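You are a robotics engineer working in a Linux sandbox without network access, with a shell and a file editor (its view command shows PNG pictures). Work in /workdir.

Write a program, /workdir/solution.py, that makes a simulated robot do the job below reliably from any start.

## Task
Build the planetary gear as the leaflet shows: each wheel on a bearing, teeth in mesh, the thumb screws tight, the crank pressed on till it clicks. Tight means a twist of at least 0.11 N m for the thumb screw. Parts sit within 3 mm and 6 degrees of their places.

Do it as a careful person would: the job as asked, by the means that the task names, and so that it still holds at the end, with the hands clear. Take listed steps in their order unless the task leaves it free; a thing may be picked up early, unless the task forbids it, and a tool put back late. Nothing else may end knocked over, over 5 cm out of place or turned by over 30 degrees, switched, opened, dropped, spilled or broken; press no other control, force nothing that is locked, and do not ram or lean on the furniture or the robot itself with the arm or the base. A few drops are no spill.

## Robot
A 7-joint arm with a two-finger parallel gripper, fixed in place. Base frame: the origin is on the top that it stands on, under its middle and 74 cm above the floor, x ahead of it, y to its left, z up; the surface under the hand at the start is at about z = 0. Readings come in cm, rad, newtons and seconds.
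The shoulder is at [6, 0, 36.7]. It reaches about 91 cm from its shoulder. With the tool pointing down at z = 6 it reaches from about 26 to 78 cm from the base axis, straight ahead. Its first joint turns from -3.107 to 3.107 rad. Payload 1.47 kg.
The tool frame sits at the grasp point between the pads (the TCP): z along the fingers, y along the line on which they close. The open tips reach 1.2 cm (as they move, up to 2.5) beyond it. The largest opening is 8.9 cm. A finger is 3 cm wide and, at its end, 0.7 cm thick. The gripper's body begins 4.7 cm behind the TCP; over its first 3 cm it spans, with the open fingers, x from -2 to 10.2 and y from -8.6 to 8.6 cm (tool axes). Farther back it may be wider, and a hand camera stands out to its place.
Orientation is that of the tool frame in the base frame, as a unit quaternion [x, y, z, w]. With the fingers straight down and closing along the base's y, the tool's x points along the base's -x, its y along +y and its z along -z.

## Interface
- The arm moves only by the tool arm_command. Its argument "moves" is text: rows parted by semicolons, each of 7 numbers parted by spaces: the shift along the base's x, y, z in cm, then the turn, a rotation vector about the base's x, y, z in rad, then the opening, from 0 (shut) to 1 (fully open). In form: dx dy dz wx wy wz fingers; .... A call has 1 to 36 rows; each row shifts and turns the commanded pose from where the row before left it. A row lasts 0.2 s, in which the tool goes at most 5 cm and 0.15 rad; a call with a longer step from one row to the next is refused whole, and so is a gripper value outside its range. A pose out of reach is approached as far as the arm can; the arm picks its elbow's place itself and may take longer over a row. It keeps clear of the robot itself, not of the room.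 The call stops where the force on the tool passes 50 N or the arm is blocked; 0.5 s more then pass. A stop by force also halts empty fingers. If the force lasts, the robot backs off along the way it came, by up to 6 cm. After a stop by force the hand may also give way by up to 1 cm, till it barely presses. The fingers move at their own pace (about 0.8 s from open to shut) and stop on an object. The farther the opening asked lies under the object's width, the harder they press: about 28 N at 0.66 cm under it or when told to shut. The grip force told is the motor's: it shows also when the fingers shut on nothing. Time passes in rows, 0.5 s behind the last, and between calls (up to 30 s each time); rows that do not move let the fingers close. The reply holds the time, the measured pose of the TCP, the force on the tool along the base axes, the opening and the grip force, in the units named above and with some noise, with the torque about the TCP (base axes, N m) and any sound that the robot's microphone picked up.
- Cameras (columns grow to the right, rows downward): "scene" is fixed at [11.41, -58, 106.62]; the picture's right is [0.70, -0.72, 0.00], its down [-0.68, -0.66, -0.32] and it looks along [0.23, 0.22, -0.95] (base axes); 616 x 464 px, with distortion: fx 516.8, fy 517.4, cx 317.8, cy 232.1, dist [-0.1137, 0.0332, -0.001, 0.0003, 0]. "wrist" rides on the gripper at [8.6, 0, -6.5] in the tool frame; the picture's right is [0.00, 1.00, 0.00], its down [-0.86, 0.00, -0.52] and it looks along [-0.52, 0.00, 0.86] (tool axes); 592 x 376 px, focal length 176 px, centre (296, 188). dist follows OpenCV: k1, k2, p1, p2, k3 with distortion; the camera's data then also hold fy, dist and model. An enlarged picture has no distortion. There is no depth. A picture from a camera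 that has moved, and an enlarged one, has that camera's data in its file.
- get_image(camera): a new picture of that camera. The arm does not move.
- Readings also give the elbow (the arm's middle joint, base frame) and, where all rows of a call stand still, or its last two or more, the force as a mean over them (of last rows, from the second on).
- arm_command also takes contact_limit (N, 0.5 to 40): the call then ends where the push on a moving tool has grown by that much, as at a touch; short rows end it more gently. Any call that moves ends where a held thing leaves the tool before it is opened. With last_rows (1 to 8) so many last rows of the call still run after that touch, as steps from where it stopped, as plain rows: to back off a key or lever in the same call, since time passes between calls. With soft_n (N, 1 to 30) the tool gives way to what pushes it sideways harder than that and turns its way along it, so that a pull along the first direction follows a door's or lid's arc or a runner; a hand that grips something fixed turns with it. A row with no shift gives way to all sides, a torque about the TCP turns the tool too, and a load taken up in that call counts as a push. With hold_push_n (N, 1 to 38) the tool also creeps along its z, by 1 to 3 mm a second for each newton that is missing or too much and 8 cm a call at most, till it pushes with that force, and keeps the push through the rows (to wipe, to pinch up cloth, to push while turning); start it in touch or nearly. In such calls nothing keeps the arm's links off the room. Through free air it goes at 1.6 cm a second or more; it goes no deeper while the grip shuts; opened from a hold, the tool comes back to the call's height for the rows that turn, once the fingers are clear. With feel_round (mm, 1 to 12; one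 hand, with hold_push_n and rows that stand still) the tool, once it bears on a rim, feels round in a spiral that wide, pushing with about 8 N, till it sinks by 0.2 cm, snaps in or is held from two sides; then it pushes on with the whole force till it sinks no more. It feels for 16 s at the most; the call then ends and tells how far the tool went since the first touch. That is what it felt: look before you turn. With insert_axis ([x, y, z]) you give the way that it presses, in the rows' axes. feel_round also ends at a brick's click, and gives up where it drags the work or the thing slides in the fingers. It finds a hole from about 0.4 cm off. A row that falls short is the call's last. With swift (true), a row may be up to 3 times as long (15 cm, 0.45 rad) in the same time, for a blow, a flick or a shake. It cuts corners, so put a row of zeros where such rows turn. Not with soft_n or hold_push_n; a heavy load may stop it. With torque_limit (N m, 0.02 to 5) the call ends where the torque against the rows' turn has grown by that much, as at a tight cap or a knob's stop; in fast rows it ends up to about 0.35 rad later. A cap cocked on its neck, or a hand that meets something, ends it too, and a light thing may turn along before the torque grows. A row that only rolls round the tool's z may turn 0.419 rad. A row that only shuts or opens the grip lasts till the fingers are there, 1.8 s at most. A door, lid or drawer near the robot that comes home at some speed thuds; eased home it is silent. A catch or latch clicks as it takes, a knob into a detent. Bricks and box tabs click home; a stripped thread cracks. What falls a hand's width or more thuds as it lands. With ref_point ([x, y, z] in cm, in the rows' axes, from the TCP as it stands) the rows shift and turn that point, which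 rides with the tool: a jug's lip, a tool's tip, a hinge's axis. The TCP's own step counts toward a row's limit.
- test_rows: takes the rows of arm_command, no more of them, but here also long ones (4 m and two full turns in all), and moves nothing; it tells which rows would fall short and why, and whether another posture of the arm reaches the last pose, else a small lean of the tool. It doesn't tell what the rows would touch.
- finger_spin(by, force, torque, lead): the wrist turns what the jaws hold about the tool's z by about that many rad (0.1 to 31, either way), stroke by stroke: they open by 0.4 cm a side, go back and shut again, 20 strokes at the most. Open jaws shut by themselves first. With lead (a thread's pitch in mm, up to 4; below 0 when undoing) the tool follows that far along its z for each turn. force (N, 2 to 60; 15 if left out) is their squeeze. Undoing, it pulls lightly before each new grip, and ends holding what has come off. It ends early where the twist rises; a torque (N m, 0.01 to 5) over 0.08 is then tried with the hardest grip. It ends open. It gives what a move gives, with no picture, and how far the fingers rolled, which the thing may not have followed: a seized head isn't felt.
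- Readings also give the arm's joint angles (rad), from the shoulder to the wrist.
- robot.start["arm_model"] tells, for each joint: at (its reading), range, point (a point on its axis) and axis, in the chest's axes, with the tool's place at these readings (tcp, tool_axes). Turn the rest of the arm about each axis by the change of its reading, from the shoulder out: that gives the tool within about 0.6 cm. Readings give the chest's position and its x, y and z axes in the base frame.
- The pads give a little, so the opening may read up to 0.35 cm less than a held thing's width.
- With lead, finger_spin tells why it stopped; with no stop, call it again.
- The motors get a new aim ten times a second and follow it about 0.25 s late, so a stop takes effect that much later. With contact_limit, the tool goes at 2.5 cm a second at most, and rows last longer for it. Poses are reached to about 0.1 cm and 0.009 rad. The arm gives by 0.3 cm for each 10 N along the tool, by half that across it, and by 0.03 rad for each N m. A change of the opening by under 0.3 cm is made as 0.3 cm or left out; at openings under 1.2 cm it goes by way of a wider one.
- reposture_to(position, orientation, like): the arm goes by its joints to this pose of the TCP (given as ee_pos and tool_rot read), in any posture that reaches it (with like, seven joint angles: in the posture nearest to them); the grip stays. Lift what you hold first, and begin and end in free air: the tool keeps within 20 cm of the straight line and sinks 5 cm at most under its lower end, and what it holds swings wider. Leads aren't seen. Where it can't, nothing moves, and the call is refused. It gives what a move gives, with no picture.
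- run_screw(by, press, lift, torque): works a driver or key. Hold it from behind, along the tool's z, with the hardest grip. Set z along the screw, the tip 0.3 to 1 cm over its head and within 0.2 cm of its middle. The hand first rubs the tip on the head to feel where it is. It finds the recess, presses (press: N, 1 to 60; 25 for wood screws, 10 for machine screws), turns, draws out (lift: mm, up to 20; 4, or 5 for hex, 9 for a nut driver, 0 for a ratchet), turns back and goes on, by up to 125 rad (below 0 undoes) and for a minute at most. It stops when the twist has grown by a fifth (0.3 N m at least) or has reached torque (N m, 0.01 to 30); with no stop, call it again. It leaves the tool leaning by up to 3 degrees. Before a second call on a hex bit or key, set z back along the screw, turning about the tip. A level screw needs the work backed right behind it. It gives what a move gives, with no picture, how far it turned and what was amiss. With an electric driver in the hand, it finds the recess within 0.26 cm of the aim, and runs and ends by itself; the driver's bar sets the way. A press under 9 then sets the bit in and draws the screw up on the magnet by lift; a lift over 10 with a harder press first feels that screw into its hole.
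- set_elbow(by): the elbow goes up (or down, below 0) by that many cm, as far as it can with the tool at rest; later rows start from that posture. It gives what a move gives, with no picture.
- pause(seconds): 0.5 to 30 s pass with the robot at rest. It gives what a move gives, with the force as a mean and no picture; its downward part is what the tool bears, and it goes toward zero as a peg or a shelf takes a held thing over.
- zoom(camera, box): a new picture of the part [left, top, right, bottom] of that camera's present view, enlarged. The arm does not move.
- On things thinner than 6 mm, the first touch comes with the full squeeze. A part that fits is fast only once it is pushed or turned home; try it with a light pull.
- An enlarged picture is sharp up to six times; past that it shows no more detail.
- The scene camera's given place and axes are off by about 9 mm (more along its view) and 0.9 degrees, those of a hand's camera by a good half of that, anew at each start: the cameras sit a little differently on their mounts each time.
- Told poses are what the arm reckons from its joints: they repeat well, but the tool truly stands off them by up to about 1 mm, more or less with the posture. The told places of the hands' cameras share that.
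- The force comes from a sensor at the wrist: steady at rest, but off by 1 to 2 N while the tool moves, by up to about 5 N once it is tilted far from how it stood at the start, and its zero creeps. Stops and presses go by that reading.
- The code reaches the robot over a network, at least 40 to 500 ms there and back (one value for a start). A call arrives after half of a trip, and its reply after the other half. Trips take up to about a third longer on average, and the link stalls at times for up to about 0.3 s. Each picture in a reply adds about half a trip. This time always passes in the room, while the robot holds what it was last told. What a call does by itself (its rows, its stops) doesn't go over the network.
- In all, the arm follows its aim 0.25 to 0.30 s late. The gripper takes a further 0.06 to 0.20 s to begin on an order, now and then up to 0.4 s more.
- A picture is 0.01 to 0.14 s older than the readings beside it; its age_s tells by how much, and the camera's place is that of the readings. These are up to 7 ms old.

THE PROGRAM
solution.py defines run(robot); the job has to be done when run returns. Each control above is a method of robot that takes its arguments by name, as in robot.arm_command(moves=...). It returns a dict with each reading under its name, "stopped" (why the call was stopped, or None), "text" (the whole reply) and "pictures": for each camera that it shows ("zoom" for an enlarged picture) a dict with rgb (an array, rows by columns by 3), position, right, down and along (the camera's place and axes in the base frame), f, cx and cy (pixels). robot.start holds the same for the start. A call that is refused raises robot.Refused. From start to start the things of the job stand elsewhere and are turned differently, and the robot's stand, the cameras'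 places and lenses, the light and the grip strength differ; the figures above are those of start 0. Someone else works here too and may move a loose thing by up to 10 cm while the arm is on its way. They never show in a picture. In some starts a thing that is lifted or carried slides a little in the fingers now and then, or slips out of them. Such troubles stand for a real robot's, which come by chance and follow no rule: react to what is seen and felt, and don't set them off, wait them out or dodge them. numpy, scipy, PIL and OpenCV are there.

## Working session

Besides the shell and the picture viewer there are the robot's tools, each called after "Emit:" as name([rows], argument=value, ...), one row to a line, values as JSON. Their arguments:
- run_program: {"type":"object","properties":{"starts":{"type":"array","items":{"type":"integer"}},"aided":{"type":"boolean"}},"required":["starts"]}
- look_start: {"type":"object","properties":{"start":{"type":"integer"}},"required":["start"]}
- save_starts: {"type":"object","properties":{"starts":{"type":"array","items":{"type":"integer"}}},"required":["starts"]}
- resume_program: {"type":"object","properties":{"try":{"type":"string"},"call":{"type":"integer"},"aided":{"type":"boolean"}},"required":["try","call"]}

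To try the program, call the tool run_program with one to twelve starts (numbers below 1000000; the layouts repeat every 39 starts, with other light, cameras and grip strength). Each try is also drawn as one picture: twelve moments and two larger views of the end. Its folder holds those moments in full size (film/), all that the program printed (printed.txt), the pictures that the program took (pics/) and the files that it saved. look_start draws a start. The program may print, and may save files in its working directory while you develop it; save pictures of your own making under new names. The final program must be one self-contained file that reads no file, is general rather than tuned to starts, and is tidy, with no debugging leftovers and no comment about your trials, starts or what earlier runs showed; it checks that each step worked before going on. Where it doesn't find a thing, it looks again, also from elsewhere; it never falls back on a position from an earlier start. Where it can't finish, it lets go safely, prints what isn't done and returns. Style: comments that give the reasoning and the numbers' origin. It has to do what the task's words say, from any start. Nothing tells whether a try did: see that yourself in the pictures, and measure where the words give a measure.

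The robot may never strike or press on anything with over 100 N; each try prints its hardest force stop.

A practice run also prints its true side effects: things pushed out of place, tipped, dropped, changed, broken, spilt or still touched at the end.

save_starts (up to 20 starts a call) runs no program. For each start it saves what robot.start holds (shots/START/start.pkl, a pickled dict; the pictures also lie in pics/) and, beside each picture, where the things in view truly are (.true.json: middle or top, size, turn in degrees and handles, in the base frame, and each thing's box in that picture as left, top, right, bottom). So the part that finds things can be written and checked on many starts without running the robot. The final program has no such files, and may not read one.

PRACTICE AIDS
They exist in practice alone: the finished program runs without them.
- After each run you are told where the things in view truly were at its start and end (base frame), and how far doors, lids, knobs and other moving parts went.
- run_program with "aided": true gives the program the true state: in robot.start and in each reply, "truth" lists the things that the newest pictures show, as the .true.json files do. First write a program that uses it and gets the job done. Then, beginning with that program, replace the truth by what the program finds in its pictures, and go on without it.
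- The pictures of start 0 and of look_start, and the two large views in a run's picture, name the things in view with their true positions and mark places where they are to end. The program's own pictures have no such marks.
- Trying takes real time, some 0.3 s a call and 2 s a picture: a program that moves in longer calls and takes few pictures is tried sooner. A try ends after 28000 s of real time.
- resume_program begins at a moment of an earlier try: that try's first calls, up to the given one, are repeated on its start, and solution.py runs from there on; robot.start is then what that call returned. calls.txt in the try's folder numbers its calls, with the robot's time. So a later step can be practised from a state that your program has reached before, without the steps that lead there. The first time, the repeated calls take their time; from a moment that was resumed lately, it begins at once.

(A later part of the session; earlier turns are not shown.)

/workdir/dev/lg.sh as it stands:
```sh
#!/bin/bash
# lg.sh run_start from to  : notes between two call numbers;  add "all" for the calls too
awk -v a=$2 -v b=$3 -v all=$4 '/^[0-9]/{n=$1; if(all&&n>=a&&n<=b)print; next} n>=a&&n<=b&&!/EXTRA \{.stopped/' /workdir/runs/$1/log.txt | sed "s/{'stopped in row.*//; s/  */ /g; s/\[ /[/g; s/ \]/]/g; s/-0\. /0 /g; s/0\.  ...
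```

Emit:
run_program(starts=[51,45,3,2,0,4,8,10,13,15,17,19])

```text
start 51: the program ran to its end; ended at 2016 s after 889 calls; force stops 0; side effects: none; picture: runs/017_start51/film.png
truly, at the start (base frame, cm): skate bearing middle [27.2, 21.0, 1.8], turned 90.0 degrees; skate bearing middle [27.2, 26.5, 1.8], turned 90.0 degrees; skate bearing middle [27.2, 32.0, 1.8], turned 90.0 degrees; skate bearing middle [27.2, 37.5, 1.8], turned 90.0 degrees; planet gear middle [33.1, 16.0, 0.7], turned -103.0 degrees; brass spacer middle [22.6, 68.1, 1.9], turned -116.0 degrees; planet gear middle [25.3, 60.5, 1.7], turned 144.0 degrees; brass spacer middle [32.0, 46.7, 1.9], turned -32.0 degrees; planet gear middle [25.3, 44.6, 1.5], turned -149.0 degrees; brass spacer middle [26.6, 78.3, 1.9], turned -178.0 degrees; sun gear middle [31.0, 71.7, 4.1], turned 78.0 degrees; ring gear middle [8.2, 29.0, 1.6], turned 90.0 degrees; carrier bridge middle [10.6, 71.7, 1.2], turned -29.0 degrees; thumb screw middle [18.2, 35.7, 1.7], turned 44.0 degrees; thumb screw middle [22.7, 53.6, 1.7], turned -1.0 degrees; thumb screw middle [1.7, 53.8, 1.7], turned 113.0 degrees
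truly, at the end (base frame, cm): planet gear middle [8.6, 48.0, 3.7], turned -28.0 degrees; brass spacer middle [13.9, 44.9, 4.8], turned -59.0 degrees; planet gear middle [13.9, 44.8, 3.7], turned -177.0 degrees; brass spacer middle [8.6, 48.0, 4.8], turned -53.0 degrees; planet gear middle [14.0, 51.1, 3.7], turned -148.0 degrees; brass spacer middle [14.0, 51.1, 4.8], turned -91.0 degrees; sun gear middle [12.2, 48.0, 6.3], turned -19.0 degrees; ring gear middle [12.2, 48.0, 3.8], turned 85.0 degrees; carrier bridge middle [12.6, 48.8, 6.3], turned -30.0 degrees; thumb screw middle [14.0, 51.1, 6.8], turned 45.0 degrees; thumb screw middle [8.6, 48.0, 6.8], turned 108.0 degrees; thumb screw middle [13.9, 44.8, 6.8], turned -43.0 degrees; hand crank middle [12.2, 50.5, 10.4], turned 90.0 degrees; gear base middle [12.2, 48.0, 3.7], turned 90.0 degrees; gear kit board middle [15.7, 48.5, 1.0], turned 90.0 degrees; box leaflet middle [-21.9, 25.9, 13.3], turned 91.0 degrees
start 51
bearing: the bearing stopped 3.1 cm above its place
0 272; 1 359; 2 451; 3 549; 4 636; 5 698; 6 753; 7 857; 8 905; 9 951; 10 999; 11 1095; 12 1136; 13 1360; 14 1580; 15 1850; 16 2011; DONE

start 45: the program ran to its end; ended at 2135 s after 1146 calls; force stops 0; side effects: none; picture: runs/017_start45/film.png
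truly, at the start (base frame, cm): skate bearing middle [21.0, -17.2, 1.8], turned 0.0 degrees; skate bearing middle [26.5, -17.2, 1.8], turned 0.0 degrees; skate bearing middle [32.0, -17.2, 1.8], turned 0.0 degrees; skate bearing middle [37.5, -17.2, 1.8], turned 0.0 degrees; planet gear middle [31.4, -9.3, 1.5], turned -120.0 degrees; brass spacer middle [66.2, -11.3, 1.9], turned -174.0 degrees; planet gear middle [42.4, -15.7, 1.5], turned -104.0 degrees; brass spacer middle [36.7, -21.3, 1.9], turned 158.0 degrees; planet gear middle [59.7, -23.0, 1.3], turned -115.0 degrees; brass spacer middle [64.0, 12.7, 0.6], turned 180.0 degrees; sun gear middle [78.1, -15.4, 4.1], turned -66.0 degrees; ring gear middle [29.0, 1.8, 1.6], turned 0.0 degrees; carrier bridge middle [67.0, 2.2, 1.2], turned 0.0 degrees; thumb screw middle [59.9, 7.6, 1.7], turned -126.0 degrees; thumb screw middle [67.6, -18.9, 1.7], turned -178.0 degrees; thumb screw middle [73.8, 8.2, 1.7], turned -153.0 degrees
truly, at the end (base frame, cm): planet gear middle [51.3, -4.9, 3.7], turned -68.0 degrees; brass spacer middle [45.1, -5.1, 4.8], turned -167.0 degrees; planet gear middle [48.0, 0.4, 3.7], turned 21.0 degrees; brass spacer middle [48.0, 0.4, 4.8], turned -119.0 degrees; planet gear middle [45.1, -5.1, 3.7], turned -8.0 degrees; brass spacer middle [51.3, -4.9, 4.8], turned 105.0 degrees; sun gear middle [48.1, -3.2, 6.3], turned -94.0 degrees; ring gear middle [48.1, -3.2, 3.8], turned -47.0 degrees; carrier bridge middle [49.0, -3.6, 6.3], turned -117.0 degrees; thumb screw middle [45.1, -5.2, 6.8], turned -87.0 degrees; thumb screw middle [60.5, 1.2, 2.1], turned 61.0 degrees; thumb screw middle [47.9, 0.4, 6.8], turned 42.0 degrees; hand crank middle [54.6, -16.4, 1.9], turned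 -14.0 degrees; red sprocket middle [86.0, -18.7, 1.1], turned 0.0 degrees; blue handwheel middle [86.0, -10.2, 1.1], turned 17.0 degrees; green bobbin middle [86.0, -1.7, 1.2], turned 34.0 degrees
start 45
bearing: the bearing stopped 3.0 cm above its place
0 215; 1 301; 2 369; 3 445; 4 493; 5 545; 6 590; 7 675; 8 734; 9 804; 10 840; 11 920; 12 959; screw: the screw has slipped out of the fingers
screw: the screw has got away from the fingers
13 1349; 14 1708; END Hopeless('no screw is to be found')

start 3: the program ran to its end; ended at 221 s after 139 calls; force stops 0; side effects: sg bearing1 on the floor; picture: runs/017_start3/film.png
truly, at the start (base frame, cm): skate bearing middle [21.0, -22.2, 1.8], turned 0.0 degrees; skate bearing middle [26.5, -22.2, 1.8], turned 0.0 degrees; skate bearing middle [32.0, -22.2, 1.8], turned 0.0 degrees; skate bearing middle [37.5, -22.2, 1.8], turned 0.0 degrees; planet gear middle [21.7, -15.2, 1.5], turned 0.0 degrees; brass spacer middle [67.0, -22.9, 1.9], turned -33.0 degrees; planet gear middle [33.2, -28.7, 1.2], turned -101.0 degrees; brass spacer middle [75.2, -10.3, 1.9], turned 32.0 degrees; planet gear middle [47.1, 4.5, 1.5], turned -169.0 degrees; brass spacer middle [74.4, -28.0, 1.1], turned 102.0 degrees; sun gear middle [49.0, -21.3, 4.1], turned -23.0 degrees; ring gear middle [29.0, -3.2, 1.6], turned 0.0 degrees; carrier bridge middle [67.0, -2.8, 1.2], turned 0.0 degrees; thumb screw middle [69.2, -11.1, 1.7], turned 46.0 degrees; thumb screw middle [70.6, 4.3, 1.7], turned 177.0 degrees; thumb screw middle [59.3, 0.9, 1.7], turned -98.0 degrees
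truly, at the end (base frame, cm): skate bearing middle [-2.2, -24.6, 1.1], turned 31.0 degrees; skate bearing middle [26.5, -22.2, 1.8], turned 0.0 degrees; skate bearing middle [48.4, -7.2, 3.4], turned 32.0 degrees; skate bearing middle [37.5, -22.2, 1.8], turned 0.0 degrees; planet gear middle [21.7, -15.2, 1.5], turned 0.0 degrees; brass spacer middle [67.0, -22.9, 1.9], turned -33.0 degrees; planet gear middle [33.2, -28.7, 1.2], turned -101.0 degrees; brass spacer middle [75.2, -10.3, 1.9], turned 32.0 degrees; planet gear middle [47.1, 4.5, 1.5], turned -169.0 degrees; brass spacer middle [74.4, -28.0, 1.1], turned 102.0 degrees; sun gear middle [49.0, -21.3, 4.1], turned -23.0 degrees; ring gear middle [29.0, -3.2, 1.6], turned 0.0 degrees; carrier bridge middle [67.0, -2.8, 1.2], turned 0.0 degrees; thumb screw middle [69.2, -11.1, 1.7], turned 46.0 degrees; thumb screw middle [70.6, 4.3, 1.7], turned 177.0 degrees; thumb screw middle [59.3, 0.9, 1.7], turned -98.0 degrees
start 3
0 149; bearing: the bearing stopped 3.6 cm above its place
bearing: there is nowhere to put the bearing down
bearing: there is nowhere to put the bearing down
bearing: there is nowhere to put the bearing down
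bearing: there is nowhere to put the bearing down
bearing: there is nowhere to put the bearing down
bearing: there is nowhere to put the bearing down
bearing: there is nowhere to put the bearing down
END Trouble('the bearing could not be fitted') 
there is nowhere to put the bearing down

start 2: the program ran to its end; ended at 1701 s after 884 calls; force stops 0; side effects: none; picture: runs/017_start2/film.png
truly, at the start (base frame, cm): skate bearing middle [2.7, -27.0, 1.8], turned -45.0 degrees; skate bearing middle [6.6, -30.9, 1.8], turned -45.0 degrees; skate bearing middle [10.5, -34.8, 1.8], turned -45.0 degrees; skate bearing middle [14.4, -38.7, 1.8], turned -45.0 degrees; planet gear middle [8.1, -22.6, 1.5], turned -45.0 degrees; brass spacer middle [41.9, -30.8, 1.9], turned 50.0 degrees; planet gear middle [10.8, -44.5, 1.1], turned -11.0 degrees; brass spacer middle [55.0, -48.5, 1.9], turned 101.0 degrees; planet gear middle [16.7, -29.4, 1.5], turned 132.0 degrees; brass spacer middle [48.1, -65.6, 1.1], turned 151.0 degrees; sun gear middle [-4.6, -29.1, 3.7], turned -177.0 degrees; ring gear middle [21.8, -19.2, 1.6], turned -45.0 degrees; carrier bridge middle [51.0, -39.3, 1.2], turned 9.0 degrees; thumb screw middle [44.8, -66.6, 1.7], turned 10.0 degrees; thumb screw middle [51.4, -61.5, 1.0], turned 40.0 degrees; thumb screw middle [44.7, -59.3, 1.7], turned 68.0 degrees
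truly, at the end (base frame, cm): planet gear middle [29.1, -34.8, 3.7], turned 22.0 degrees; planet gear middle [35.2, -33.1, 3.7], turned 113.0 degrees; planet gear middle [33.6, -39.2, 3.7], turned 143.0 degrees; sun gear middle [32.6, -35.7, 6.3], turned -98.0 degrees; ring gear middle [32.6, -35.7, 3.8], turned -158.0 degrees; carrier bridge middle [31.7, -35.5, 6.3], turned 76.0 degrees; thumb screw middle [35.1, -33.1, 6.8], turned -49.0 degrees; thumb screw middle [33.6, -39.2, 6.8], turned 151.0 degrees; thumb screw middle [29.1, -34.8, 6.8], turned -162.0 degrees; hand crank middle [34.4, -37.4, 10.4], turned -44.0 degrees; gear base middle [32.6, -35.7, 3.7], turned -44.0 degrees; gear kit board middle [30.2, -38.3, 1.0], turned -45.0 degrees; box leaflet middle [35.6, 0.9, 13.3], turned -54.0 degrees; gear leaflet middle [70.8, -31.2, 13.3], turned -47.0 degrees
start 2
0 132; 1 203; bearing: the bearing stopped 3.6 cm above its place
2 345; 3 408; 4 461; 5 512; 6 557; 7 610; 8 652; 9 714; 10 757; 11 830; 12 860; 13 1104; 14 1358; 15 1607; 16 1698; DONE

start 0: the program ran to its end; ended at 1727 s after 893 calls; force stops 0; side effects: none; picture: runs/017_start0/film.png
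truly, at the start (base frame, cm): skate bearing middle [9.8, -19.9, 1.8], turned -45.0 degrees; skate bearing middle [13.6, -23.8, 1.8], turned -45.0 degrees; skate bearing middle [17.5, -27.7, 1.8], turned -45.0 degrees; skate bearing middle [21.4, -31.6, 1.8], turned -45.0 degrees; planet gear middle [2.0, -21.3, 1.1], turned -123.0 degrees; brass spacer middle [43.7, -59.0, 1.9], turned 160.0 degrees; planet gear middle [29.7, -35.9, 1.5], turned 113.0 degrees; brass spacer middle [53.1, -61.4, 1.1], turned -169.0 degrees; planet gear middle [53.8, -26.3, 1.5], turned 117.0 degrees; brass spacer middle [59.7, -54.2, 1.1], turned -57.0 degrees; sun gear middle [14.9, -34.3, 3.8], turned 48.0 degrees; ring gear middle [28.8, -12.2, 1.6], turned -45.0 degrees; carrier bridge middle [62.3, -40.8, 1.2], turned -114.0 degrees; thumb screw middle [33.0, -39.6, 1.7], turned 35.0 degrees; thumb screw middle [25.7, -40.4, 1.7], turned 138.0 degrees; thumb screw middle [51.4, -45.9, 1.7], turned 2.0 degrees
truly, at the end (base frame, cm): planet gear middle [36.5, -27.6, 3.7], turned 1.0 degrees; planet gear middle [40.8, -32.1, 3.7], turned 121.0 degrees; planet gear middle [42.6, -26.2, 3.7], turned -179.0 degrees; sun gear middle [40.0, -28.7, 6.3], turned 100.0 degrees; ring gear middle [39.9, -28.6, 3.8], turned -106.0 degrees; carrier bridge middle [40.6, -28.0, 6.3], turned -46.0 degrees; thumb screw middle [42.5, -26.2, 6.8], turned -26.0 degrees; thumb screw middle [40.8, -32.1, 6.8], turned -57.0 degrees; thumb screw middle [36.5, -27.6, 6.8], turned -147.0 degrees; hand crank middle [41.7, -30.5, 10.4], turned -46.0 degrees; gear base middle [39.9, -28.6, 3.7], turned -46.0 degrees; gear kit board middle [37.3, -31.3, 1.0], turned -45.0 degrees; box leaflet middle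 [42.1, 6.7, 13.3], turned -48.0 degrees; gear leaflet middle [78.5, -23.5, 13.3], turned -47.0 degrees
start 0
0 141; 1 246; 2 315; 3 382; 4 442; 5 497; 6 543; 7 603; 8 656; 9 740; 10 781; 11 850; 12 885; 13 1161; 14 1372; 15 1592; 16 1724; DONE

start 4: the program ran to its end; ended at 2097 s after 1123 calls; force stops 0; side effects: none; picture: runs/017_start4/film.png
truly, at the start (base frame, cm): skate bearing middle [2.7, -27.0, 1.8], turned -45.0 degrees; skate bearing middle [6.6, -30.9, 1.8], turned -45.0 degrees; skate bearing middle [10.5, -34.8, 1.8], turned -45.0 degrees; skate bearing middle [14.4, -38.7, 1.8], turned -45.0 degrees; planet gear middle [10.7, -27.7, 1.5], turned -148.0 degrees; brass spacer middle [56.6, -44.2, 1.9], turned 21.0 degrees; planet gear middle [20.7, -53.7, 1.2], turned -123.0 degrees; brass spacer middle [37.2, -26.3, 1.9], turned 176.0 degrees; planet gear middle [18.3, -32.7, 1.5], turned -5.0 degrees; brass spacer middle [24.9, -57.9, 0.6], turned -45.0 degrees; sun gear middle [14.2, -47.5, 3.8], turned 138.0 degrees; ring gear middle [21.8, -19.2, 1.6], turned -45.0 degrees; carrier bridge middle [52.1, -50.0, 1.2], turned 122.0 degrees; thumb screw middle [29.4, -58.8, 1.7], turned 28.0 degrees; thumb screw middle [37.1, -53.7, 1.7], turned 122.0 degrees; thumb screw middle [30.0, -51.3, 1.7], turned 41.0 degrees
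truly, at the end (base frame, cm): planet gear middle [36.8, -32.4, 3.7], turned -102.0 degrees; planet gear middle [30.8, -34.3, 3.7], turned -101.0 degrees; planet gear middle [35.5, -38.5, 3.7], turned -12.0 degrees; sun gear middle [34.4, -35.1, 6.3], turned -88.0 degrees; ring gear middle [34.4, -35.1, 3.8], turned 23.0 degrees; carrier bridge middle [34.7, -36.0, 6.3], turned -162.0 degrees; thumb screw middle [36.8, -32.4, 6.8], turned -58.0 degrees; thumb screw middle [35.5, -38.5, 6.8], turned -103.0 degrees; thumb screw middle [30.9, -34.3, 6.8], turned 180.0 degrees; hand crank middle [36.2, -36.7, 10.4], turned -42.0 degrees; gear base middle [34.4, -35.1, 3.7], turned -42.0 degrees; gear kit board middle [30.2, -38.3, 1.0], turned -45.0 degrees; box leaflet middle [35.3, 2.1, 13.3], turned -54.0 degrees; gear leaflet middle [67.3, -32.5, 13.3], turned -46.0 degrees
start 4
0 138; 1 226; 2 290; 3 367; 4 416; planet: the way was cut short: stopped in row 6: the held thing left the tool; the commanded pose is now the measured one
5 503; 6 552; 7 604; ring: the way was cut short: stopped in row 4: the held thing left the tool; the commanded pose is now the measured one
8 679; 9 744; 10 788; 11 928; 12 965; screw: the screw has got away from the fingers
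13 1253; 14 1476; 15 1802; crank: a move was stopped: stopped in row 3: the held thing left the tool; the commanded pose is now the measured one
crank: the crank is no longer where it was
crank: the way was cut short: stopped in row 9: the held thing left the tool; the commanded pose is now the measured one
crank: a move was stopped: stopped in row 1: the held thing left the tool; the commanded pose is now the measured one
crank: a move was stopped: stopped in row 1: the held thing left the tool; the commanded pose is now the measured one
crank: a move was stopped: stopped in row 3: the held thing left the tool; the commanded pose is now the measured one
16 2094; DONE

start 8: the program ran to its end; ended at 2081 s after 962 calls; force stops 0; side effects: none; picture: runs/017_start8/film.png
truly, at the start (base frame, cm): skate bearing middle [16.0, -17.2, 1.8], turned 0.0 degrees; skate bearing middle [21.5, -17.2, 1.8], turned 0.0 degrees; skate bearing middle [27.0, -17.2, 1.8], turned 0.0 degrees; skate bearing middle [32.5, -17.2, 1.8], turned 0.0 degrees; planet gear middle [43.7, -23.2, 1.2], turned -21.0 degrees; brass spacer middle [69.6, 7.8, 1.9], turned -56.0 degrees; planet gear middle [26.5, -10.9, 1.5], turned -100.0 degrees; brass spacer middle [58.0, -12.9, 1.9], turned -147.0 degrees; planet gear middle [38.6, -15.3, 1.5], turned 67.0 degrees; brass spacer middle [65.1, -5.5, 1.9], turned 92.0 degrees; sun gear middle [29.6, -23.9, 3.7], turned 140.0 degrees; ring gear middle [24.0, 1.8, 1.6], turned 0.0 degrees; carrier bridge middle [72.2, -10.3, 1.2], turned 98.0 degrees; thumb screw middle [47.4, 9.8, 1.7], turned -73.0 degrees; thumb screw middle [63.8, -22.3, 1.0], turned -165.0 degrees; thumb screw middle [57.2, -17.4, 1.7],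 turned -177.0 degrees
truly, at the end (base frame, cm): planet gear middle [43.1, 1.6, 3.7], turned 61.0 degrees; planet gear middle [40.1, -3.9, 3.7], turned -59.0 degrees; brass spacer middle [40.1, -3.9, 4.8], turned -131.0 degrees; planet gear middle [46.3, -3.8, 3.7], turned 92.0 degrees; sun gear middle [43.2, -2.0, 6.3], turned -165.0 degrees; ring gear middle [43.2, -2.0, 3.8], turned -14.0 degrees; carrier bridge middle [43.2, -1.1, 6.3], turned 2.0 degrees; thumb screw middle [46.3, -3.7, 6.8], turned -16.0 degrees; thumb screw middle [40.1, -3.9, 6.8], turned -32.0 degrees; thumb screw middle [43.1, 1.6, 6.8], turned -48.0 degrees; hand crank middle [60.5, 1.9, 2.9], turned 0.0 degrees; gear kit board middle [43.5, -5.7, 1.0], turned 0.0 degrees; gear base middle [43.2, -2.0, 3.7], turned 1.0 degrees
start 8
0 184; 1 303; 2 384; 3 481; 4 537; 5 598; 6 654; 7 713; 8 766; 9 844; 10 890; 11 932; 12 972; 13 1170; screw: the screw has shifted in the fingers past measuring
14 1430; 15 1683; crank: the crank stopped 1.2 cm above its place
END Hopeless('no crank is to be found')

start 10: the program ran to its end; ended at 1890 s after 1014 calls; force stops 0; side effects: none; picture: runs/017_start10/film.png
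truly, at the start (base frame, cm): skate bearing middle [21.0, -22.2, 1.8], turned 0.0 degrees; skate bearing middle [26.5, -22.2, 1.8], turned 0.0 degrees; skate bearing middle [32.0, -22.2, 1.8], turned 0.0 degrees; skate bearing middle [37.5, -22.2, 1.8], turned 0.0 degrees; planet gear middle [21.7, -15.2, 1.5], turned 0.0 degrees; brass spacer middle [70.7, -28.6, 0.7], turned -1.0 degrees; planet gear middle [31.4, -14.3, 1.5], turned 32.0 degrees; brass spacer middle [56.7, -19.1, 1.9], turned -77.0 degrees; planet gear middle [50.2, -26.7, 1.5], turned 7.0 degrees; brass spacer middle [74.3, -6.5, 1.9], turned 137.0 degrees; sun gear middle [60.4, -26.6, 4.1], turned -179.0 degrees; ring gear middle [29.0, -3.2, 1.6], turned 0.0 degrees; carrier bridge middle [77.1, -15.5, 1.2], turned -5.0 degrees; thumb screw middle [35.1, -25.6, 1.7], turned 138.0 degrees; thumb screw middle [63.9, -9.6, 1.7], turned 146.0 degrees; thumb screw middle [75.2, -28.8, 0.9], turned -111.0 degrees
truly, at the end (base frame, cm): planet gear middle [51.5, -9.0, 3.7], turned 96.0 degrees; planet gear middle [45.3, -8.9, 3.7], turned 95.0 degrees; planet gear middle [48.4, -3.6, 3.7], turned -25.0 degrees; sun gear middle [48.4, -7.1, 6.3], turned -81.0 degrees; ring gear middle [48.4, -7.1, 3.8], turned -44.0 degrees; carrier bridge middle [49.2, -7.6, 6.3], turned -120.0 degrees; thumb screw middle [48.4, -3.6, 6.8], turned 42.0 degrees; thumb screw middle [61.4, -9.8, 2.1], turned 165.0 degrees; thumb screw middle [45.3, -9.0, 6.8], turned -114.0 degrees; hand crank middle [46.2, -19.7, 1.9], turned 166.0 degrees; gear kit board middle [48.5, -10.7, 1.0], turned 0.0 degrees; gear base middle [48.4, -7.2, 3.7], turned 0.0 degrees
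start 10
0 157; 1 230; 2 297; 3 368; 4 418; planet: the fingers met something above the planet
5 542; 6 594; 7 644; 8 683; 9 722; 10 828; 11 866; 12 935; 13 1131; screw: the fingers closed to 1.4 cm on the screw
14 1436; screw: the screw has slipped out of the fingers
END Hopeless('no screw is to be found')

start 13: the program ran to its end; ended at 1704 s after 901 calls; force stops 0; side effects: none; picture: runs/017_start13/film.png
truly, at the start (base frame, cm): skate bearing middle [2.7, -27.0, 1.8], turned -45.0 degrees; skate bearing middle [6.6, -30.9, 1.8], turned -45.0 degrees; skate bearing middle [10.5, -34.8, 1.8], turned -45.0 degrees; skate bearing middle [14.4, -38.7, 1.8], turned -45.0 degrees; planet gear middle [8.1, -22.6, 1.5], turned -45.0 degrees; brass spacer middle [49.3, -54.7, 1.9], turned -161.0 degrees; planet gear middle [12.8, -44.9, 1.4], turned -141.0 degrees; brass spacer middle [43.0, -60.0, 1.9], turned 110.0 degrees; planet gear middle [34.6, -59.8, 1.7], turned 59.0 degrees; brass spacer middle [38.3, -47.8, 1.9], turned 102.0 degrees; sun gear middle [20.7, -54.5, 3.7], turned 143.0 degrees; ring gear middle [21.8, -19.2, 1.6], turned -45.0 degrees; carrier bridge middle [53.0, -43.0, 1.2], turned -145.0 degrees; thumb screw middle [40.2, -68.0, 1.7], turned -13.0 degrees; thumb screw middle [55.6, -49.6, 1.7], turned -135.0 degrees; thumb screw middle [29.5, -47.4, 1.7], turned 23.0 degrees
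truly, at the end (base frame, cm): planet gear middle [29.2, -34.8, 3.7], turned -135.0 degrees; brass spacer middle [29.2, -34.9, 4.8], turned -170.0 degrees; planet gear middle [35.2, -33.2, 3.7], turned -13.0 degrees; brass spacer middle [33.6, -39.2, 4.8], turned 167.0 degrees; planet gear middle [33.6, -39.2, 3.7], turned 165.0 degrees; sun gear middle [32.7, -35.8, 6.3], turned -150.0 degrees; ring gear middle [32.6, -35.6, 3.8], turned 30.0 degrees; carrier bridge middle [33.3, -35.1, 6.3], turned -45.0 degrees; thumb screw middle [33.6, -39.2, 6.8], turned -99.0 degrees; thumb screw middle [35.2, -33.2, 6.8], turned -26.0 degrees; thumb screw middle [29.2, -34.8, 6.8], turned -152.0 degrees; hand crank middle [34.4, -37.5, 10.4], turned -45.0 degrees; gear base middle [32.6, -35.7, 3.7], turned -45.0 degrees; gear kit board middle [30.2, -38.3, 1.0], turned -45.0 degrees; box leaflet middle [35.6, -0.3, 13.3], turned -51.0 degrees; gear leaflet middle [70.1, -31.1, 13.3], turned -37.0 degrees
start 13
0 130; 1 221; 2 296; 3 358; planet: the way was cut short: stopped in row 13: the held thing left the tool; the commanded pose is now the measured one
4 445; 5 493; 6 540; 7 592; ring: the ring has not stayed in its place
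8 708; 9 742; 10 778; 11 840; 12 882; 13 1072; 14 1306; 15 1570; 16 1701; DONE

start 15: the program ran to its end; ended at 1555 s after 782 calls; force stops 0; side effects: none; picture: runs/017_start15/film.png
truly, at the start (base frame, cm): skate bearing middle [2.7, -27.0, 1.8], turned -45.0 degrees; skate bearing middle [6.6, -30.9, 1.8], turned -45.0 degrees; skate bearing middle [10.5, -34.8, 1.8], turned -45.0 degrees; skate bearing middle [14.3, -38.7, 1.8], turned -45.0 degrees; planet gear middle [5.8, -39.5, 1.2], turned 33.0 degrees; brass spacer middle [44.2, -62.3, 1.9], turned -91.0 degrees; planet gear middle [19.3, -44.3, 1.5], turned 162.0 degrees; brass spacer middle [30.0, -60.0, 1.9], turned -62.0 degrees; planet gear middle [18.0, -31.2, 1.5], turned 120.0 degrees; brass spacer middle [47.7, -36.5, 1.9], turned 32.0 degrees; sun gear middle [24.0, -59.0, 3.6], turned -134.0 degrees; ring gear middle [21.8, -19.2, 1.6], turned -45.0 degrees; carrier bridge middle [52.6, -42.0, 1.2], turned -105.0 degrees; thumb screw middle [33.8, -20.8, 1.7], turned 93.0 degrees; thumb screw middle [34.9, -68.6, 0.9], turned -89.0 degrees; thumb screw middle [55.3, -50.6, 1.7], turned 173.0 degrees
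truly, at the end (base frame, cm): planet gear middle [34.2, -33.5, 3.7], turned 37.0 degrees; brass spacer middle [31.6, -39.2, 4.8], turned 134.0 degrees; planet gear middle [28.0, -34.2, 3.7], turned -173.0 degrees; brass spacer middle [27.9, -34.2, 4.8], turned 15.0 degrees; planet gear middle [31.6, -39.2, 3.7], turned 128.0 degrees; brass spacer middle [34.2, -33.5, 4.8], turned -28.0 degrees; sun gear middle [31.2, -35.7, 6.3], turned -72.0 degrees; ring gear middle [31.3, -35.7, 3.8], turned -99.0 degrees; carrier bridge middle [32.0, -35.1, 6.3], turned -54.0 degrees; thumb screw middle [27.9, -34.2, 6.8], turned -151.0 degrees; thumb screw middle [34.4, -68.9, 0.7], turned -117.0 degrees; thumb screw middle [34.1, -33.5, 6.8], turned -56.0 degrees; hand crank middle [28.8, -50.1, 1.9], turned 54.0 degrees; red sprocket middle [47.6, -74.0, 1.1], turned -45.0 degrees; gear kit board middle [30.2, -38.3, 1.0], turned -45.0 degrees; blue handwheel middle [53.6, -68.0, 1.1], turned -28.0 degrees
start 15
0 149; 1 238; 2 316; 3 405; 4 462; 5 517; 6 578; 7 638; 8 681; spacer: the spacer is no longer where it was
9 743; 10 784; 11 860; 12 900; 13 1134; 14 1401; screw: the fingers closed to 1.4 cm on the screw
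screw: the fingers cannot get at the screw
screw: the fingers cannot get at the screw
screw: the fingers cannot get at the screw
screw: the fingers cannot get at the screw
screw: the fingers cannot get at the screw
screw: the fingers cannot get at the screw
screw: the fingers cannot get at the screw
END Trouble('the screw could not be fitted')

start 17: the program ran to its end; ended at 1707 s after 934 calls; force stops 0; side effects: none; picture: runs/017_start17/film.png
truly, at the start (base frame, cm): skate bearing middle [2.7, -27.0, 1.8], turned -45.0 degrees; skate bearing middle [6.6, -30.9, 1.8], turned -45.0 degrees; skate bearing middle [10.5, -34.8, 1.8], turned -45.0 degrees; skate bearing middle [14.3, -38.7, 1.8], turned -45.0 degrees; planet gear middle [18.0, -31.1, 1.5], turned 26.0 degrees; brass spacer middle [16.1, -49.3, 0.6], turned -46.0 degrees; planet gear middle [39.1, -22.4, 1.2], turned 113.0 degrees; brass spacer middle [42.7, -42.6, 1.9], turned 105.0 degrees; planet gear middle [47.1, -31.1, 1.4], turned 150.0 degrees; brass spacer middle [51.3, -58.4, 1.9], turned 102.0 degrees; sun gear middle [18.1, -42.7, 4.1], turned -161.0 degrees; ring gear middle [21.8, -19.2, 1.6], turned -45.0 degrees; carrier bridge middle [53.3, -38.1, 1.2], turned 144.0 degrees; thumb screw middle [46.6, -52.5, 1.7], turned 146.0 degrees; thumb screw middle [33.4, -50.9, 1.7], turned 107.0 degrees; thumb screw middle [54.3, -53.3, 1.7], turned 40.0 degrees
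truly, at the end (base frame, cm): planet gear middle [28.6, -35.4, 3.7], turned 174.0 degrees; planet gear middle [33.1, -39.7, 3.7], turned -36.0 degrees; planet gear middle [34.5, -33.6, 3.7], turned -97.0 degrees; sun gear middle [32.1, -36.3, 6.3], turned -124.0 degrees; ring gear middle [32.1, -36.2, 3.8], turned -96.0 degrees; carrier bridge middle [32.4, -37.1, 6.3], turned -162.0 degrees; thumb screw middle [28.6, -35.5, 6.8], turned -144.0 degrees; thumb screw middle [34.5, -33.5, 6.8], turned 8.0 degrees; thumb screw middle [33.2, -39.6, 6.8], turned -89.0 degrees; hand crank middle [33.9, -37.9, 10.4], turned -42.0 degrees; gear base middle [32.1, -36.2, 3.7], turned -42.0 degrees; gear kit board middle [30.2, -38.3, 1.0], turned -45.0 degrees; box leaflet middle [36.9, -0.3, 13.3], turned -45.0 degrees
start 17
0 127; 1 199; 2 258; 3 338; planet: the planet is no longer where it was
4 453; 5 511; 6 613; 7 666; 8 707; 9 766; 10 836; 11 911; 12 940; screw: the screw has got away from the fingers
13 1176; 14 1412; 15 1608; 16 1704; DONE

start 19: the program ran to its end; ended at 1768 s after 914 calls; force stops 0; side effects: none; picture: runs/017_start19/film.png
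truly, at the start (base frame, cm): skate bearing middle [9.8, -19.9, 1.8], turned -45.0 degrees; skate bearing middle [13.6, -23.8, 1.8], turned -45.0 degrees; skate bearing middle [17.5, -27.7, 1.8], turned -45.0 degrees; skate bearing middle [21.4, -31.6, 1.8], turned -45.0 degrees; planet gear middle [19.0, -20.2, 1.5], turned -167.0 degrees; brass spacer middle [50.3, -18.4, 0.6], turned -46.0 degrees; planet gear middle [14.9, -33.7, 1.2], turned -85.0 degrees; brass spacer middle [33.9, -38.1, 1.9], turned 19.0 degrees; planet gear middle [24.2, -25.5, 1.5], turned -39.0 degrees; brass spacer middle [63.1, -47.2, 1.9], turned -39.0 degrees; sun gear middle [39.6, -52.8, 4.1], turned -151.0 degrees; ring gear middle [28.8, -12.2, 1.6], turned -45.0 degrees; carrier bridge middle [55.4, -41.7, 1.2], turned 11.0 degrees; thumb screw middle [53.5, -57.4, 1.7], turned 168.0 degrees; thumb screw middle [59.2, -52.1, 1.7], turned 67.0 degrees; thumb screw middle [40.0, -43.3, 1.7], turned 69.0 degrees
truly, at the end (base frame, cm): planet gear middle [40.7, -32.0, 3.7], turned -149.0 degrees; planet gear middle [42.1, -25.9, 3.7], turned 62.0 degrees; planet gear middle [36.2, -27.7, 3.7], turned 1.0 degrees; sun gear middle [39.7, -28.5, 6.3], turned -73.0 degrees; ring gear middle [39.7, -28.5, 3.8], turned -104.0 degrees; carrier bridge middle [38.7, -28.3, 6.3], turned 77.0 degrees; thumb screw middle [40.7, -31.9, 6.8], turned -67.0 degrees; thumb screw middle [42.1, -25.9, 6.8], turned -42.0 degrees; thumb screw middle [36.1, -27.7, 6.8], turned 160.0 degrees; hand crank middle [41.4, -30.2, 10.4], turned -43.0 degrees; gear base middle [39.6, -28.5, 3.7], turned -43.0 degrees; gear kit board middle [37.3, -31.2, 1.0], turned -45.0 degrees; box leaflet middle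 [41.6, 7.3, 13.3], turned -39.0 degrees; gear leaflet middle [74.2, -25.6, 13.3], turned -45.0 degrees
start 19
0 157; 1 222; 2 290; 3 413; 4 464; 5 509; 6 561; 7 621; 8 663; 9 759; 10 798; 11 954; 12 990; 13 1224; 14 1466; 15 1671; 16 1765; DONE
```

```bash
cd /workdir && ls runs | grep 017 && ls runs/017_start3 | head -40 && W=190 dev/lg.sh 017_start3 60 140 all | cut -c1-200
```

```text
017_start0
017_start10
017_start13
017_start15
017_start17
017_start19
017_start2
017_start3
017_start4
017_start45
017_start51
017_start8
calls.txt
cp_0.pkl
cp_1.pkl
ex100.jpg
ex100.pkl
ex53.jpg
ex53.pkl
film
film.png
fit104.jpg
fit104.pkl
fit110.jpg
fit110.pkl
fit59.jpg
fit59.pkl
fit65.jpg
fit65.pkl
loc111.jpg
loc111.pkl
loc66.jpg
loc66.pkl
loc80.jpg
loc80.pkl
log.txt
pics
printed.txt
solution.py
60 1 t103.3 [32.46 -22.69 4.91] F[-0.1 -0.2 0.0] T[0.04 -0.01 0.0] o3.45 g0.0 q[-0.4 0.4 -0.2 2.6 0.4 0.2 -0.2] 
61 3 {lim4} t104.6 [32.51 -22.76 3.95] F[0.1 -0.1 -0.1] T[0.03 0.01 -0.01] o3.45 g0.1 q[-0.5 0.4 -0.2 2.6 0.5 0.1 -0.3] 
62 1 t105.9 [32.51 -22.76 3.96] F[0.1 -0.4 0.1] T[0.06 0.03 -0.01] o2.21 g27.5 q[-0.5 0.4 -0.2 2.6 0.5 0.1 -0.3] 
# picked bearing 2.21 [0.02 0 0.04 0 0 -0.01]
63 3 t107.3 [32.54 -22.76 5.75] F[0.3 0.1 -0.2] T[-0.02 0.05 -0.01] o2.21 g28.1 q[-0.4 0.3 -0.2 2.6 0.4 0.2 -0.2] 
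# goal 0.74
64 8 t109.8 [49.24 -7.46 11.71] F[-0.4 -0.1 -0.1] T[0.0 -0.06 -0.01] o2.21 g28.0 q[0.1 0.3 -0.2 2.4 0.2 0.5 -0.0] 
65 zoom
# fit 65 bearing 0.87 [0.05 -0.09 -0.02 0 0 -0.01]
# fit 65 bearing 0.87 [0 -0.09 0.02 0 0.01 -0.01]
66 zoom
# locate 66 [0.01 0 -0.01] -0.0 0.95
67 1 t111.6 [49.23 -7.49 9.0] F[0.0 -0.2 -0.3] T[0.03 -0.01 -0.01] o2.21 g27.8 q[0.1 0.4 -0.2 2.4 0.2 0.4 -0.1] 
68 10 {lim3} t113.0 [49.27 -7.43 8.45] F[0.5 0.0 -0.8] T[0.01 -0.05 0.0] o2.21 g28.1 q[0.1 0.4 -0.2 2.4 0.2 0.4 -0.1] stopped in row 3: touch 
# lowered 2.86 [0.05 0.07]
69 2 t114.1 [49.26 -7.44 8.45] F[1.5 2.0 -0.3] T[0.03 -0.02 -0.02] o2.21 g28.4 q[0.1 0.4 -0.2 2.4 0.2 0.4 -0.1] 
70 12 t117.2 [49.25 -7.44 8.44] F[1.6 1.9 3.4] T[0.01 0.07 -0.01] o2.21 g28.2 q[0.0 0.4 -0.2 2.4 0.2 0.4 -0.1] 
# stir 0.18 [-0.01 0 -0.01] [0.1 -0.1 3.7]
71 1 t118.2 [49.25 -7.44 8.44] F[2.5 1.5 0.8] T[0.03 0.0 -0.01] o2.21 g28.0 q[0.0 0.4 -0.2 2.4 0.2 0.4 -0.1] 
72 2 t119.3 [49.24 -7.44 8.44] F[2.4 1.3 0.9] T[0.05 -0.02 -0.02] o2.21 g27.8 q[0.0 0.4 -0.2 2.4 0.2 0.4 -0.1] 
73 3 t120.6 [49.24 -7.44 8.45] F[2.6 1.6 4.3] T[0.08 -0.05 -0.04] o2.21 g28.1 q[0.0 0.4 -0.2 2.4 0.2 0.4 -0.1] 
# step 2.86 [0.2 0.3 3.4] [49.32 -7.39] 2.21
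74 3 t122.0 [49.23 -7.44 8.41] F[1.3 1.5 10.1] T[0.03 0.01 -0.02] o2.21 g28.5 q[0.0 0.4 -0.2 2.4 0.2 0.4 -0.1] 
# step 2.82 [-1.1 0.2 9.2] [49.31 -7.39] 2.21
75 3 t123.3 [49.23 -7.45 8.4] F[2.6 1.5 1.0] T[0.04 -0.03 -0.02] o2.21 g27.9 q[0.0 0.4 -0.2 2.4 0.2 0.4 -0.1] 
# worked bearing 2.82
76 1 t124.5 [49.14 -7.53 8.33] F[-0.1 -0.1 -0.2] T[0.02 -0.01 -0.01] o2.81 g0.2 q[0.0 0.4 -0.2 2.4 0.2 0.4 -0.1] 
77 2 t125.7 [49.08 -7.49 11.25] F[0.0 0.1 -0.1] T[-0.01 0.0 -0.02] o2.81 g0.0 q[0.1 0.3 -0.2 2.4 0.2 0.5 -0.0] 
78 1 t127.0 [49.11 -7.47 11.32] F[-0.1 -0.1 -0.1] T[0.02 0.0 -0.01] o1.2 g0.0 q[0.1 0.3 -0.2 2.4 0.2 0.5 -0.0] 
79 1 t128.0 [48.48 -7.17 11.27] F[0.6 0.3 0.1] T[0.0 0.11 -0.01] o1.2 g0.0 q[0.1 0.3 -0.2 2.4 0.1 0.5 -0.1] 
80 zoom
# locate 80 [-0.01 -0.01 -0.] 0.0 0.97
81 1 t129.3 [48.47 -7.29 9.7] F[0.4 0.7 -0.1] T[-0.06 0.06 -0.01] o1.2 g0.1 q[0.1 0.3 -0.2 2.4 0.2 0.4 -0.1] 
82 10 {lim3} t130.8 [48.51 -7.29 9.0] F[0.4 0.0 -0.1] T[0.01 0.05 -0.02] o1.2 g0.1 q[0.0 0.4 -0.2 2.4 0.2 0.4 -0.1] stopped in row 4: touch 
83 2 t131.9 [48.5 -7.29 9.03] F[0.0 0.3 -0.2] T[-0.04 0.0 -0.01] o1.2 g0.0 q[0.0 0.4 -0.2 2.4 0.2 0.4 -0.1] 
84 3 t133.3 [48.47 -7.27 8.97] F[1.5 0.2 4.0] T[-0.03 0.05 -0.02] o1.2 g0.0 q[0.0 0.4 -0.2 2.4 0.2 0.4 -0.1] 
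# step 2.78 [1.5 -0.1 4.2] [48.55 -7.22] 1.2
85 3 t134.6 [48.47 -7.27 8.96] F[-1.8 0.2 12.3] T[0.0 0.14 0.0] o1.2 g0.2 q[0.0 0.4 -0.2 2.4 0.2 0.4 -0.1] 
# step 2.77 [-1.8 -0.1 12.5] [48.55 -7.22] 1.2
86 3 t136.1 [48.46 -7.25 8.95] F[-2.3 0.2 19.2] T[0.02 0.11 -0.01] o1.2 g0.1 q[0.0 0.4 -0.2 2.4 0.2 0.4 -0.1] 
# step 2.76 [-2.3 -0.1 19.4] [48.54 -7.2] 1.2
87 3 t137.5 [48.43 -7.24 8.76] F[0.1 -0.4 20.4] T[0.01 0.03 0.0] o1.2 g0.1 q[0.0 0.4 -0.2 2.4 0.2 0.4 -0.1] 
# step 2.57 [0.1 -0.7 20.6] [48.51 -7.19] 1.2
88 3 t138.8 [48.4 -7.26 8.14] F[0.7 0.0 22.4] T[0.0 -0.01 -0.02] o1.2 g0.1 q[0.0 0.4 -0.2 2.4 0.2 0.3 -0.1] 
# step 1.95 [0.7 -0.3 22.6] [48.48 -7.21] 1.2
89 3 t140.1 [48.44 -7.25 7.4] F[-0.9 -0.5 22.5] T[0.05 -0.02 0.0] o1.2 g0.3 q[0.0 0.4 -0.2 2.4 0.2 0.3 -0.2] 
# step 1.21 [-0.9 -0.8 22.7] [48.52 -7.2] 1.2
90 3 t141.5 [48.41 -7.28 6.8] F[-0.5 0.9 22.4] T[0.05 0.0 -0.01] o1.24 g0.7 q[0.0 0.4 -0.2 2.4 0.2 0.3 -0.2] 
# step 0.61 [-0.5 0.6 22.6] [48.49 -7.23] 1.24
91 3 t142.8 [48.41 -7.27 6.44] F[0.9 0.1 22.5] T[0.05 -0.01 0.0] o1.2 g0.2 q[0.0 0.4 -0.1 2.4 0.2 0.3 -0.2] 
# step 0.25 [0.9 -0.2 22.7] [48.49 -7.22] 1.2
92 3 t144.1 [48.4 -7.3 6.22] F[-1.0 1.2 25.7] T[0.04 0.07 -0.01] o1.24 g0.8 q[0.0 0.4 -0.1 2.4 0.2 0.3 -0.2] 
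# step 0.03 [-1. 0.9 25.9] [48.48 -7.25] 1.24
93 3 t145.5 [48.41 -7.3 6.21] F[-3.6 0.7 34.1] T[0.09 0.14 0.01] o1.24 g1.1 q[0.0 0.4 -0.1 2.4 0.2 0.3 -0.2] 
# step 0.02 [-3.6 0.4 34.3] [48.49 -7.25] 1.24
94 3 t146.8 [48.28 -7.29 6.22] F[0.0 0.2 0.8] T[0.01 0.0 -0.01] o1.2 g0.0 q[0.0 0.4 -0.2 2.4 0.2 0.3 -0.2] 
95 6 t148.8 [48.36 -7.24 11.35] F[0.1 0.2 -0.1] T[-0.02 0.01 -0.01] o1.2 g0.1 q[0.1 0.3 -0.2 2.4 0.1 0.5 -0.1] 
# pressed 0.02
# BUILT bearing t 148.8 base [0 -0.01 -0.02] 0.0
# CHECKPOINT 1 call 95
96 1 t150.5 [48.39 -7.24 11.34] F[0.1 -0.1 -0.2] T[0.02 0.01 -0.01] o8.88 g0.1 q[0.1 0.3 -0.2 2.4 0.1 0.5 -0.1] 
97 15 t154.4 [14.83 -28.27 10.16] F[0.1 -0.5 -0.2] T[0.07 0.01 -0.01] o8.88 g0.0 q[-0.8 0.0 -0.5 2.9 0.0 0.2 -2.1] 
98 zoom
99 4 t156.4 [21.87 -24.69 9.74] F[0.0 -0.3 -0.2] T[0.06 0.0 0.0] o8.88 g0.0 q[-0.6 0.0 -0.3 2.9 0.0 0.2 -2.1] 
100 zoom
# examine 100 bearing 0.99 merit 1.15 [-27.44 -14.97 1.44] tilt 0.0
# plan bearing direct ('cost', 0.0, 'open', 3.4, 'z.up', -1.0, 'cam', 0.0)
101 1 t159.7 [21.85 -24.7 9.84] F[0.2 -0.1 -0.3] T[0.02 0.02 -0.01] o3.36 g0.1 q[-0.6 0.0 -0.3 2.9 0.0 0.3 -2.1] 
102 17 t163.8 [21.01 -22.1 11.05] F[0.1 0.5 -0.2] T[-0.03 0.03 -0.01] o3.36 g0.0 q[-0.8 -0.1 -0.2 3.0 -0.1 0.3 0.1] 
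103 10 {lim8} t166.7 [21.05 -22.25 7.04] F[0.4 -0.2 0.1] T[0.05 0.06 -0.01] o3.36 g0.0 q[-0.8 0.1 -0.1 2.9 0.2 0.1 -0.1] 
104 zoom
# fit 104 bearing 1.0 [0.01 -0.08 0 0 0 -0.]
105 1 t168.0 [21.08 -22.36 4.99] F[-0.1 0.1 0.0] T[-0.01 -0.01 -0.01] o3.36 g0.1 q[-0.9 0.2 0.0 2.9 0.3 -0.0 -0.2] 
106 3 {lim4} t169.4 [21.0 -22.24 3.97] F[-0.2 0.0 0.1] T[0.01 -0.02 -0.01] o3.36 g0.1 q[-0.9 0.3 0.0 2.9 0.3 -0.1 -0.2] 
107 1 t170.7 [20.99 -22.23 3.97] F[0.0 0.1 0.1] T[-0.01 0.01 -0.01] o2.16 g27.9 q[-0.9 0.3 0.0 2.9 0.3 -0.1 -0.2] 
# picked bearing 2.16 [0.04 0 -0.01 0 0 -0.]
108 3 t172.0 [21.02 -22.2 5.79] F[0.3 -0.2 -0.3] T[0.04 0.04 -0.01] o2.16 g27.9 q[-0.8 0.2 -0.1 2.9 0.2 0.0 -0.2] 
# goal 0.84
109 11 t175.1 [48.47 -3.65 11.79] F[0.1 -0.1 -0.4] T[0.02 0.02 0.0] o2.16 g28.1 q[-0.0 0.3 -0.0 2.4 0.0 0.5 0.9] 
110 zoom
# fit 110 bearing 0.83 [0.12 0 0 0 0.01 0.]
# fit 110 bearing 0.82 [0.01 -0.01 0.1 0 0.02 0.]
111 zoom
# locate 111 [0.02 0.02 0.01] -0.0 0.98
112 1 t176.9 [48.48 -3.58 9.39] F[0.1 0.0 -0.2] T[0.01 0.02 -0.01] o2.16 g28.6 q[-0.1 0.3 -0.0 2.4 0.0 0.4 0.9] 
113 11 {lim3} t178.2 [48.49 -3.59 9.16] F[0.6 -0.9 -0.1] T[0.01 0.0 -0.01] o2.16 g27.5 q[-0.1 0.3 -0.0 2.4 0.0 0.4 0.9] stopped in row 2: touch 
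# lowered 3.7 [0.01 0.02]
114 2 t179.3 [48.47 -3.57 9.16] F[0.2 0.0 0.2] T[0.01 0.05 -0.01] o2.16 g27.8 q[-0.1 0.3 -0.0 2.4 0.0 0.4 0.9] 
115 12 t182.4 [48.46 -3.61 9.16] F[-1.8 -0.6 6.1] T[0.0 0.03 -0.01] o2.16 g27.7 q[-0.1 0.3 -0.0 2.4 0.0 0.4 0.9] 
# stir 0.18 [-0.01 -0.04 0.] [-2. -0.6 5.9]
116 1 t183.4 [48.45 -3.59 9.16] F[0.3 -0.9 2.3] T[0.02 -0.04 -0.02] o2.16 g28.0 q[-0.1 0.3 -0.0 2.4 0.0 0.4 0.9] 
117 11 {lim3} t184.7 [48.4 -3.53 9.15] F[-0.7 0.0 0.7] T[0.01 -0.04 -0.02] o2.16 g27.7 q[-0.1 0.3 -0.0 2.4 0.1 0.4 0.9] stopped in row 2: touch 
# lowered 3.69 [-0.08 0.08]
118 2 t185.8 [48.44 -3.55 9.15] F[-0.4 -0.1 0.2] T[0.03 -0.05 -0.01] o2.16 g27.8 q[-0.1 0.3 -0.0 2.4 0.1 0.4 0.9] 
119 12 t188.9 [48.37 -3.73 9.16] F[-0.4 -1.6 5.4] T[0.01 -0.01 -0.02] o2.16 g27.4 q[-0.1 0.3 -0.0 2.4 0.1 0.4 0.9] 
# stir 0.26 [-0.07 -0.18 0.01] [0 -1.5 5.2]
120 1 t189.9 [48.33 -3.68 9.16] F[-0.2 -0.6 2.5] T[0.06 -0.03 -0.01] o2.16 g27.5 q[-0.1 0.3 -0.0 2.4 0.1 0.4 0.9] 
121 11 {lim3} t191.0 [48.3 -3.67 9.15] F[-0.3 -0.1 0.2] T[0.03 0.01 -0.01] o2.16 g27.6 q[-0.1 0.3 -0.0 2.4 0.1 0.4 0.9] stopped in row 2: touch 
# lowered 3.69 [-0.18 -0.06]
122 2 t192.1 [48.33 -3.68 9.15] F[0.1 -0.1 -0.1] T[0.02 0.02 -0.02] o2.16 g27.5 q[-0.1 0.3 -0.0 2.4 0.1 0.4 0.9] 
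123 12 t195.2 [48.38 -3.62 9.07] F[1.4 -0.5 3.2] T[-0.02 -0.04 -0.01] o2.16 g27.9 q[-0.1 0.3 -0.0 2.4 0.1 0.4 0.9] 
# stir 0.34 [0.05 0.06 -0.08] [1.3 -0.4 3.3]
124 1 t196.2 [48.38 -3.62 9.07] F[2.3 0.4 1.3] T[0.01 -0.11 -0.01] o2.16 g27.4 q[-0.1 0.3 -0.0 2.4 0.1 0.4 0.9] 
125 11 {lim3} t197.3 [48.39 -3.62 9.07] F[1.4 0.0 0.4] T[0.02 0.0 -0.01] o2.16 g27.8 q[-0.1 0.3 -0.0 2.4 0.1 0.4 0.9] stopped in row 2: touch 
# lowered 3.61 [-0.09 -0.01]
126 2 t198.5 [48.37 -3.62 9.08] F[3.0 0.2 -0.8] T[0.01 -0.1 -0.01] o2.16 g28.1 q[-0.1 0.3 -0.0 2.4 0.1 0.4 0.9] 
127 3 t199.8 [48.37 -3.62 9.08] F[2.8 -0.5 3.0] T[0.0 -0.04 -0.01] o2.16 g28.2 q[-0.1 0.3 -0.0 2.4 0.1 0.4 0.9] 
# step 3.62 [-0.2 -0.7 3.8] [48.45 -3.57] 2.16
128 3 t201.2 [48.36 -3.62 9.07] F[2.1 0.1 8.7] T[0.0 -0.02 -0.01] o2.16 g28.3 q[-0.1 0.3 -0.0 2.4 0.1 0.4 0.9] 
# step 3.61 [-0.9 -0.1 9.5] [48.44 -3.57] 2.16
129 3 t202.5 [48.37 -3.62 9.08] F[3.5 0.3 -0.9] T[0.01 -0.1 -0.01] o2.16 g27.8 q[-0.1 0.3 -0.0 2.4 0.1 0.4 0.9] 
# worked bearing 3.61
# TROUBLE the bearing stopped 3.6 cm above its place
130 3 t203.8 [48.29 -3.65 12.01] F[0.0 0.0 -0.2] T[0.0 0.0 -0.01] o2.16 g27.8 q[-0.0 0.3 -0.0 2.4 0.0 0.5 0.9] 
# TROUBLE there is nowhere to put the bearing down
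131 3 t205.8 [48.28 -3.68 15.06] F[0.5 -0.2 -0.2] T[0.03 0.07 -0.01] o2.16 g27.8 q[-0.0 0.2 -0.0 2.4 0.0 0.6 0.9] 
# TROUBLE there is nowhere to put the bearing down
132 3 t207.8 [48.23 -3.67 18.06] F[0.0 -0.2 -0.1] T[0.03 -0.01 -0.01] o2.16 g28.2 q[-0.0 0.1 -0.1 2.4 0.0 0.7 0.9] 
# TROUBLE there is nowhere to put the bearing down
133 3 t209.8 [48.23 -3.65 21.1] F[0.0 0.0 -0.2] T[0.01 0.0 -0.01] o2.16 g27.9 q[-0.0 0.0 -0.1 2.4 0.0 0.8 1.0] 
# TROUBLE there is nowhere to put the bearing down
134 3 t211.8 [48.23 -3.62 24.07] F[0.1 -0.1 -0.3] T[0.02 0.02 -0.01] o2.16 g27.9 q[-0.0 -0.0 -0.1 2.3 0.0 0.9 1.0] 
# TROUBLE there is nowhere to put the bearing down
135 3 t213.8 [48.25 -3.65 27.07] F[0.1 0.1 -0.3] T[0.0 0.01 -0.02] o2.16 g27.6 q[-0.0 -0.1 -0.1 2.3 0.0 0.9 1.0] 
# TROUBLE there is nowhere to put the bearing down
136 3 t215.7 [48.22 -3.63 30.06] F[-0.1 -0.2 -0.1] T[0.03 0.0 -0.01] o2.16 g28.0 q[-0.0 -0.1 -0.1 2.2 0.0 1.0 1.0] 
# TROUBLE there is nowhere to put the bearing down
137 2 t217.6 [48.23 -3.65 33.11] F[0.2 0.5 -0.5] T[-0.07 0.04 -0.02] o2.16 g28.0 q[-0.0 -0.1 -0.1 2.2 0.0 1.1 1.0] 
138 1 t219.4 [48.23 -3.65 33.06] F[0.1 -0.2 -0.1] T[0.03 0.02 -0.02] o2.76 g0.1 q[-0.0 -0.1 -0.1 2.2 0.0 1.1 1.0] heard: thud {'heard': 'thud'}
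139 1 t220.5 [48.23 -3.58 36.13] F[0.3 -0.2 0.0] T[0.03 0.04 -0.01] o2.76 g0.0 q[-0.0 -0.2 -0.0 2.1 0.0 1.2 1.0] 
```

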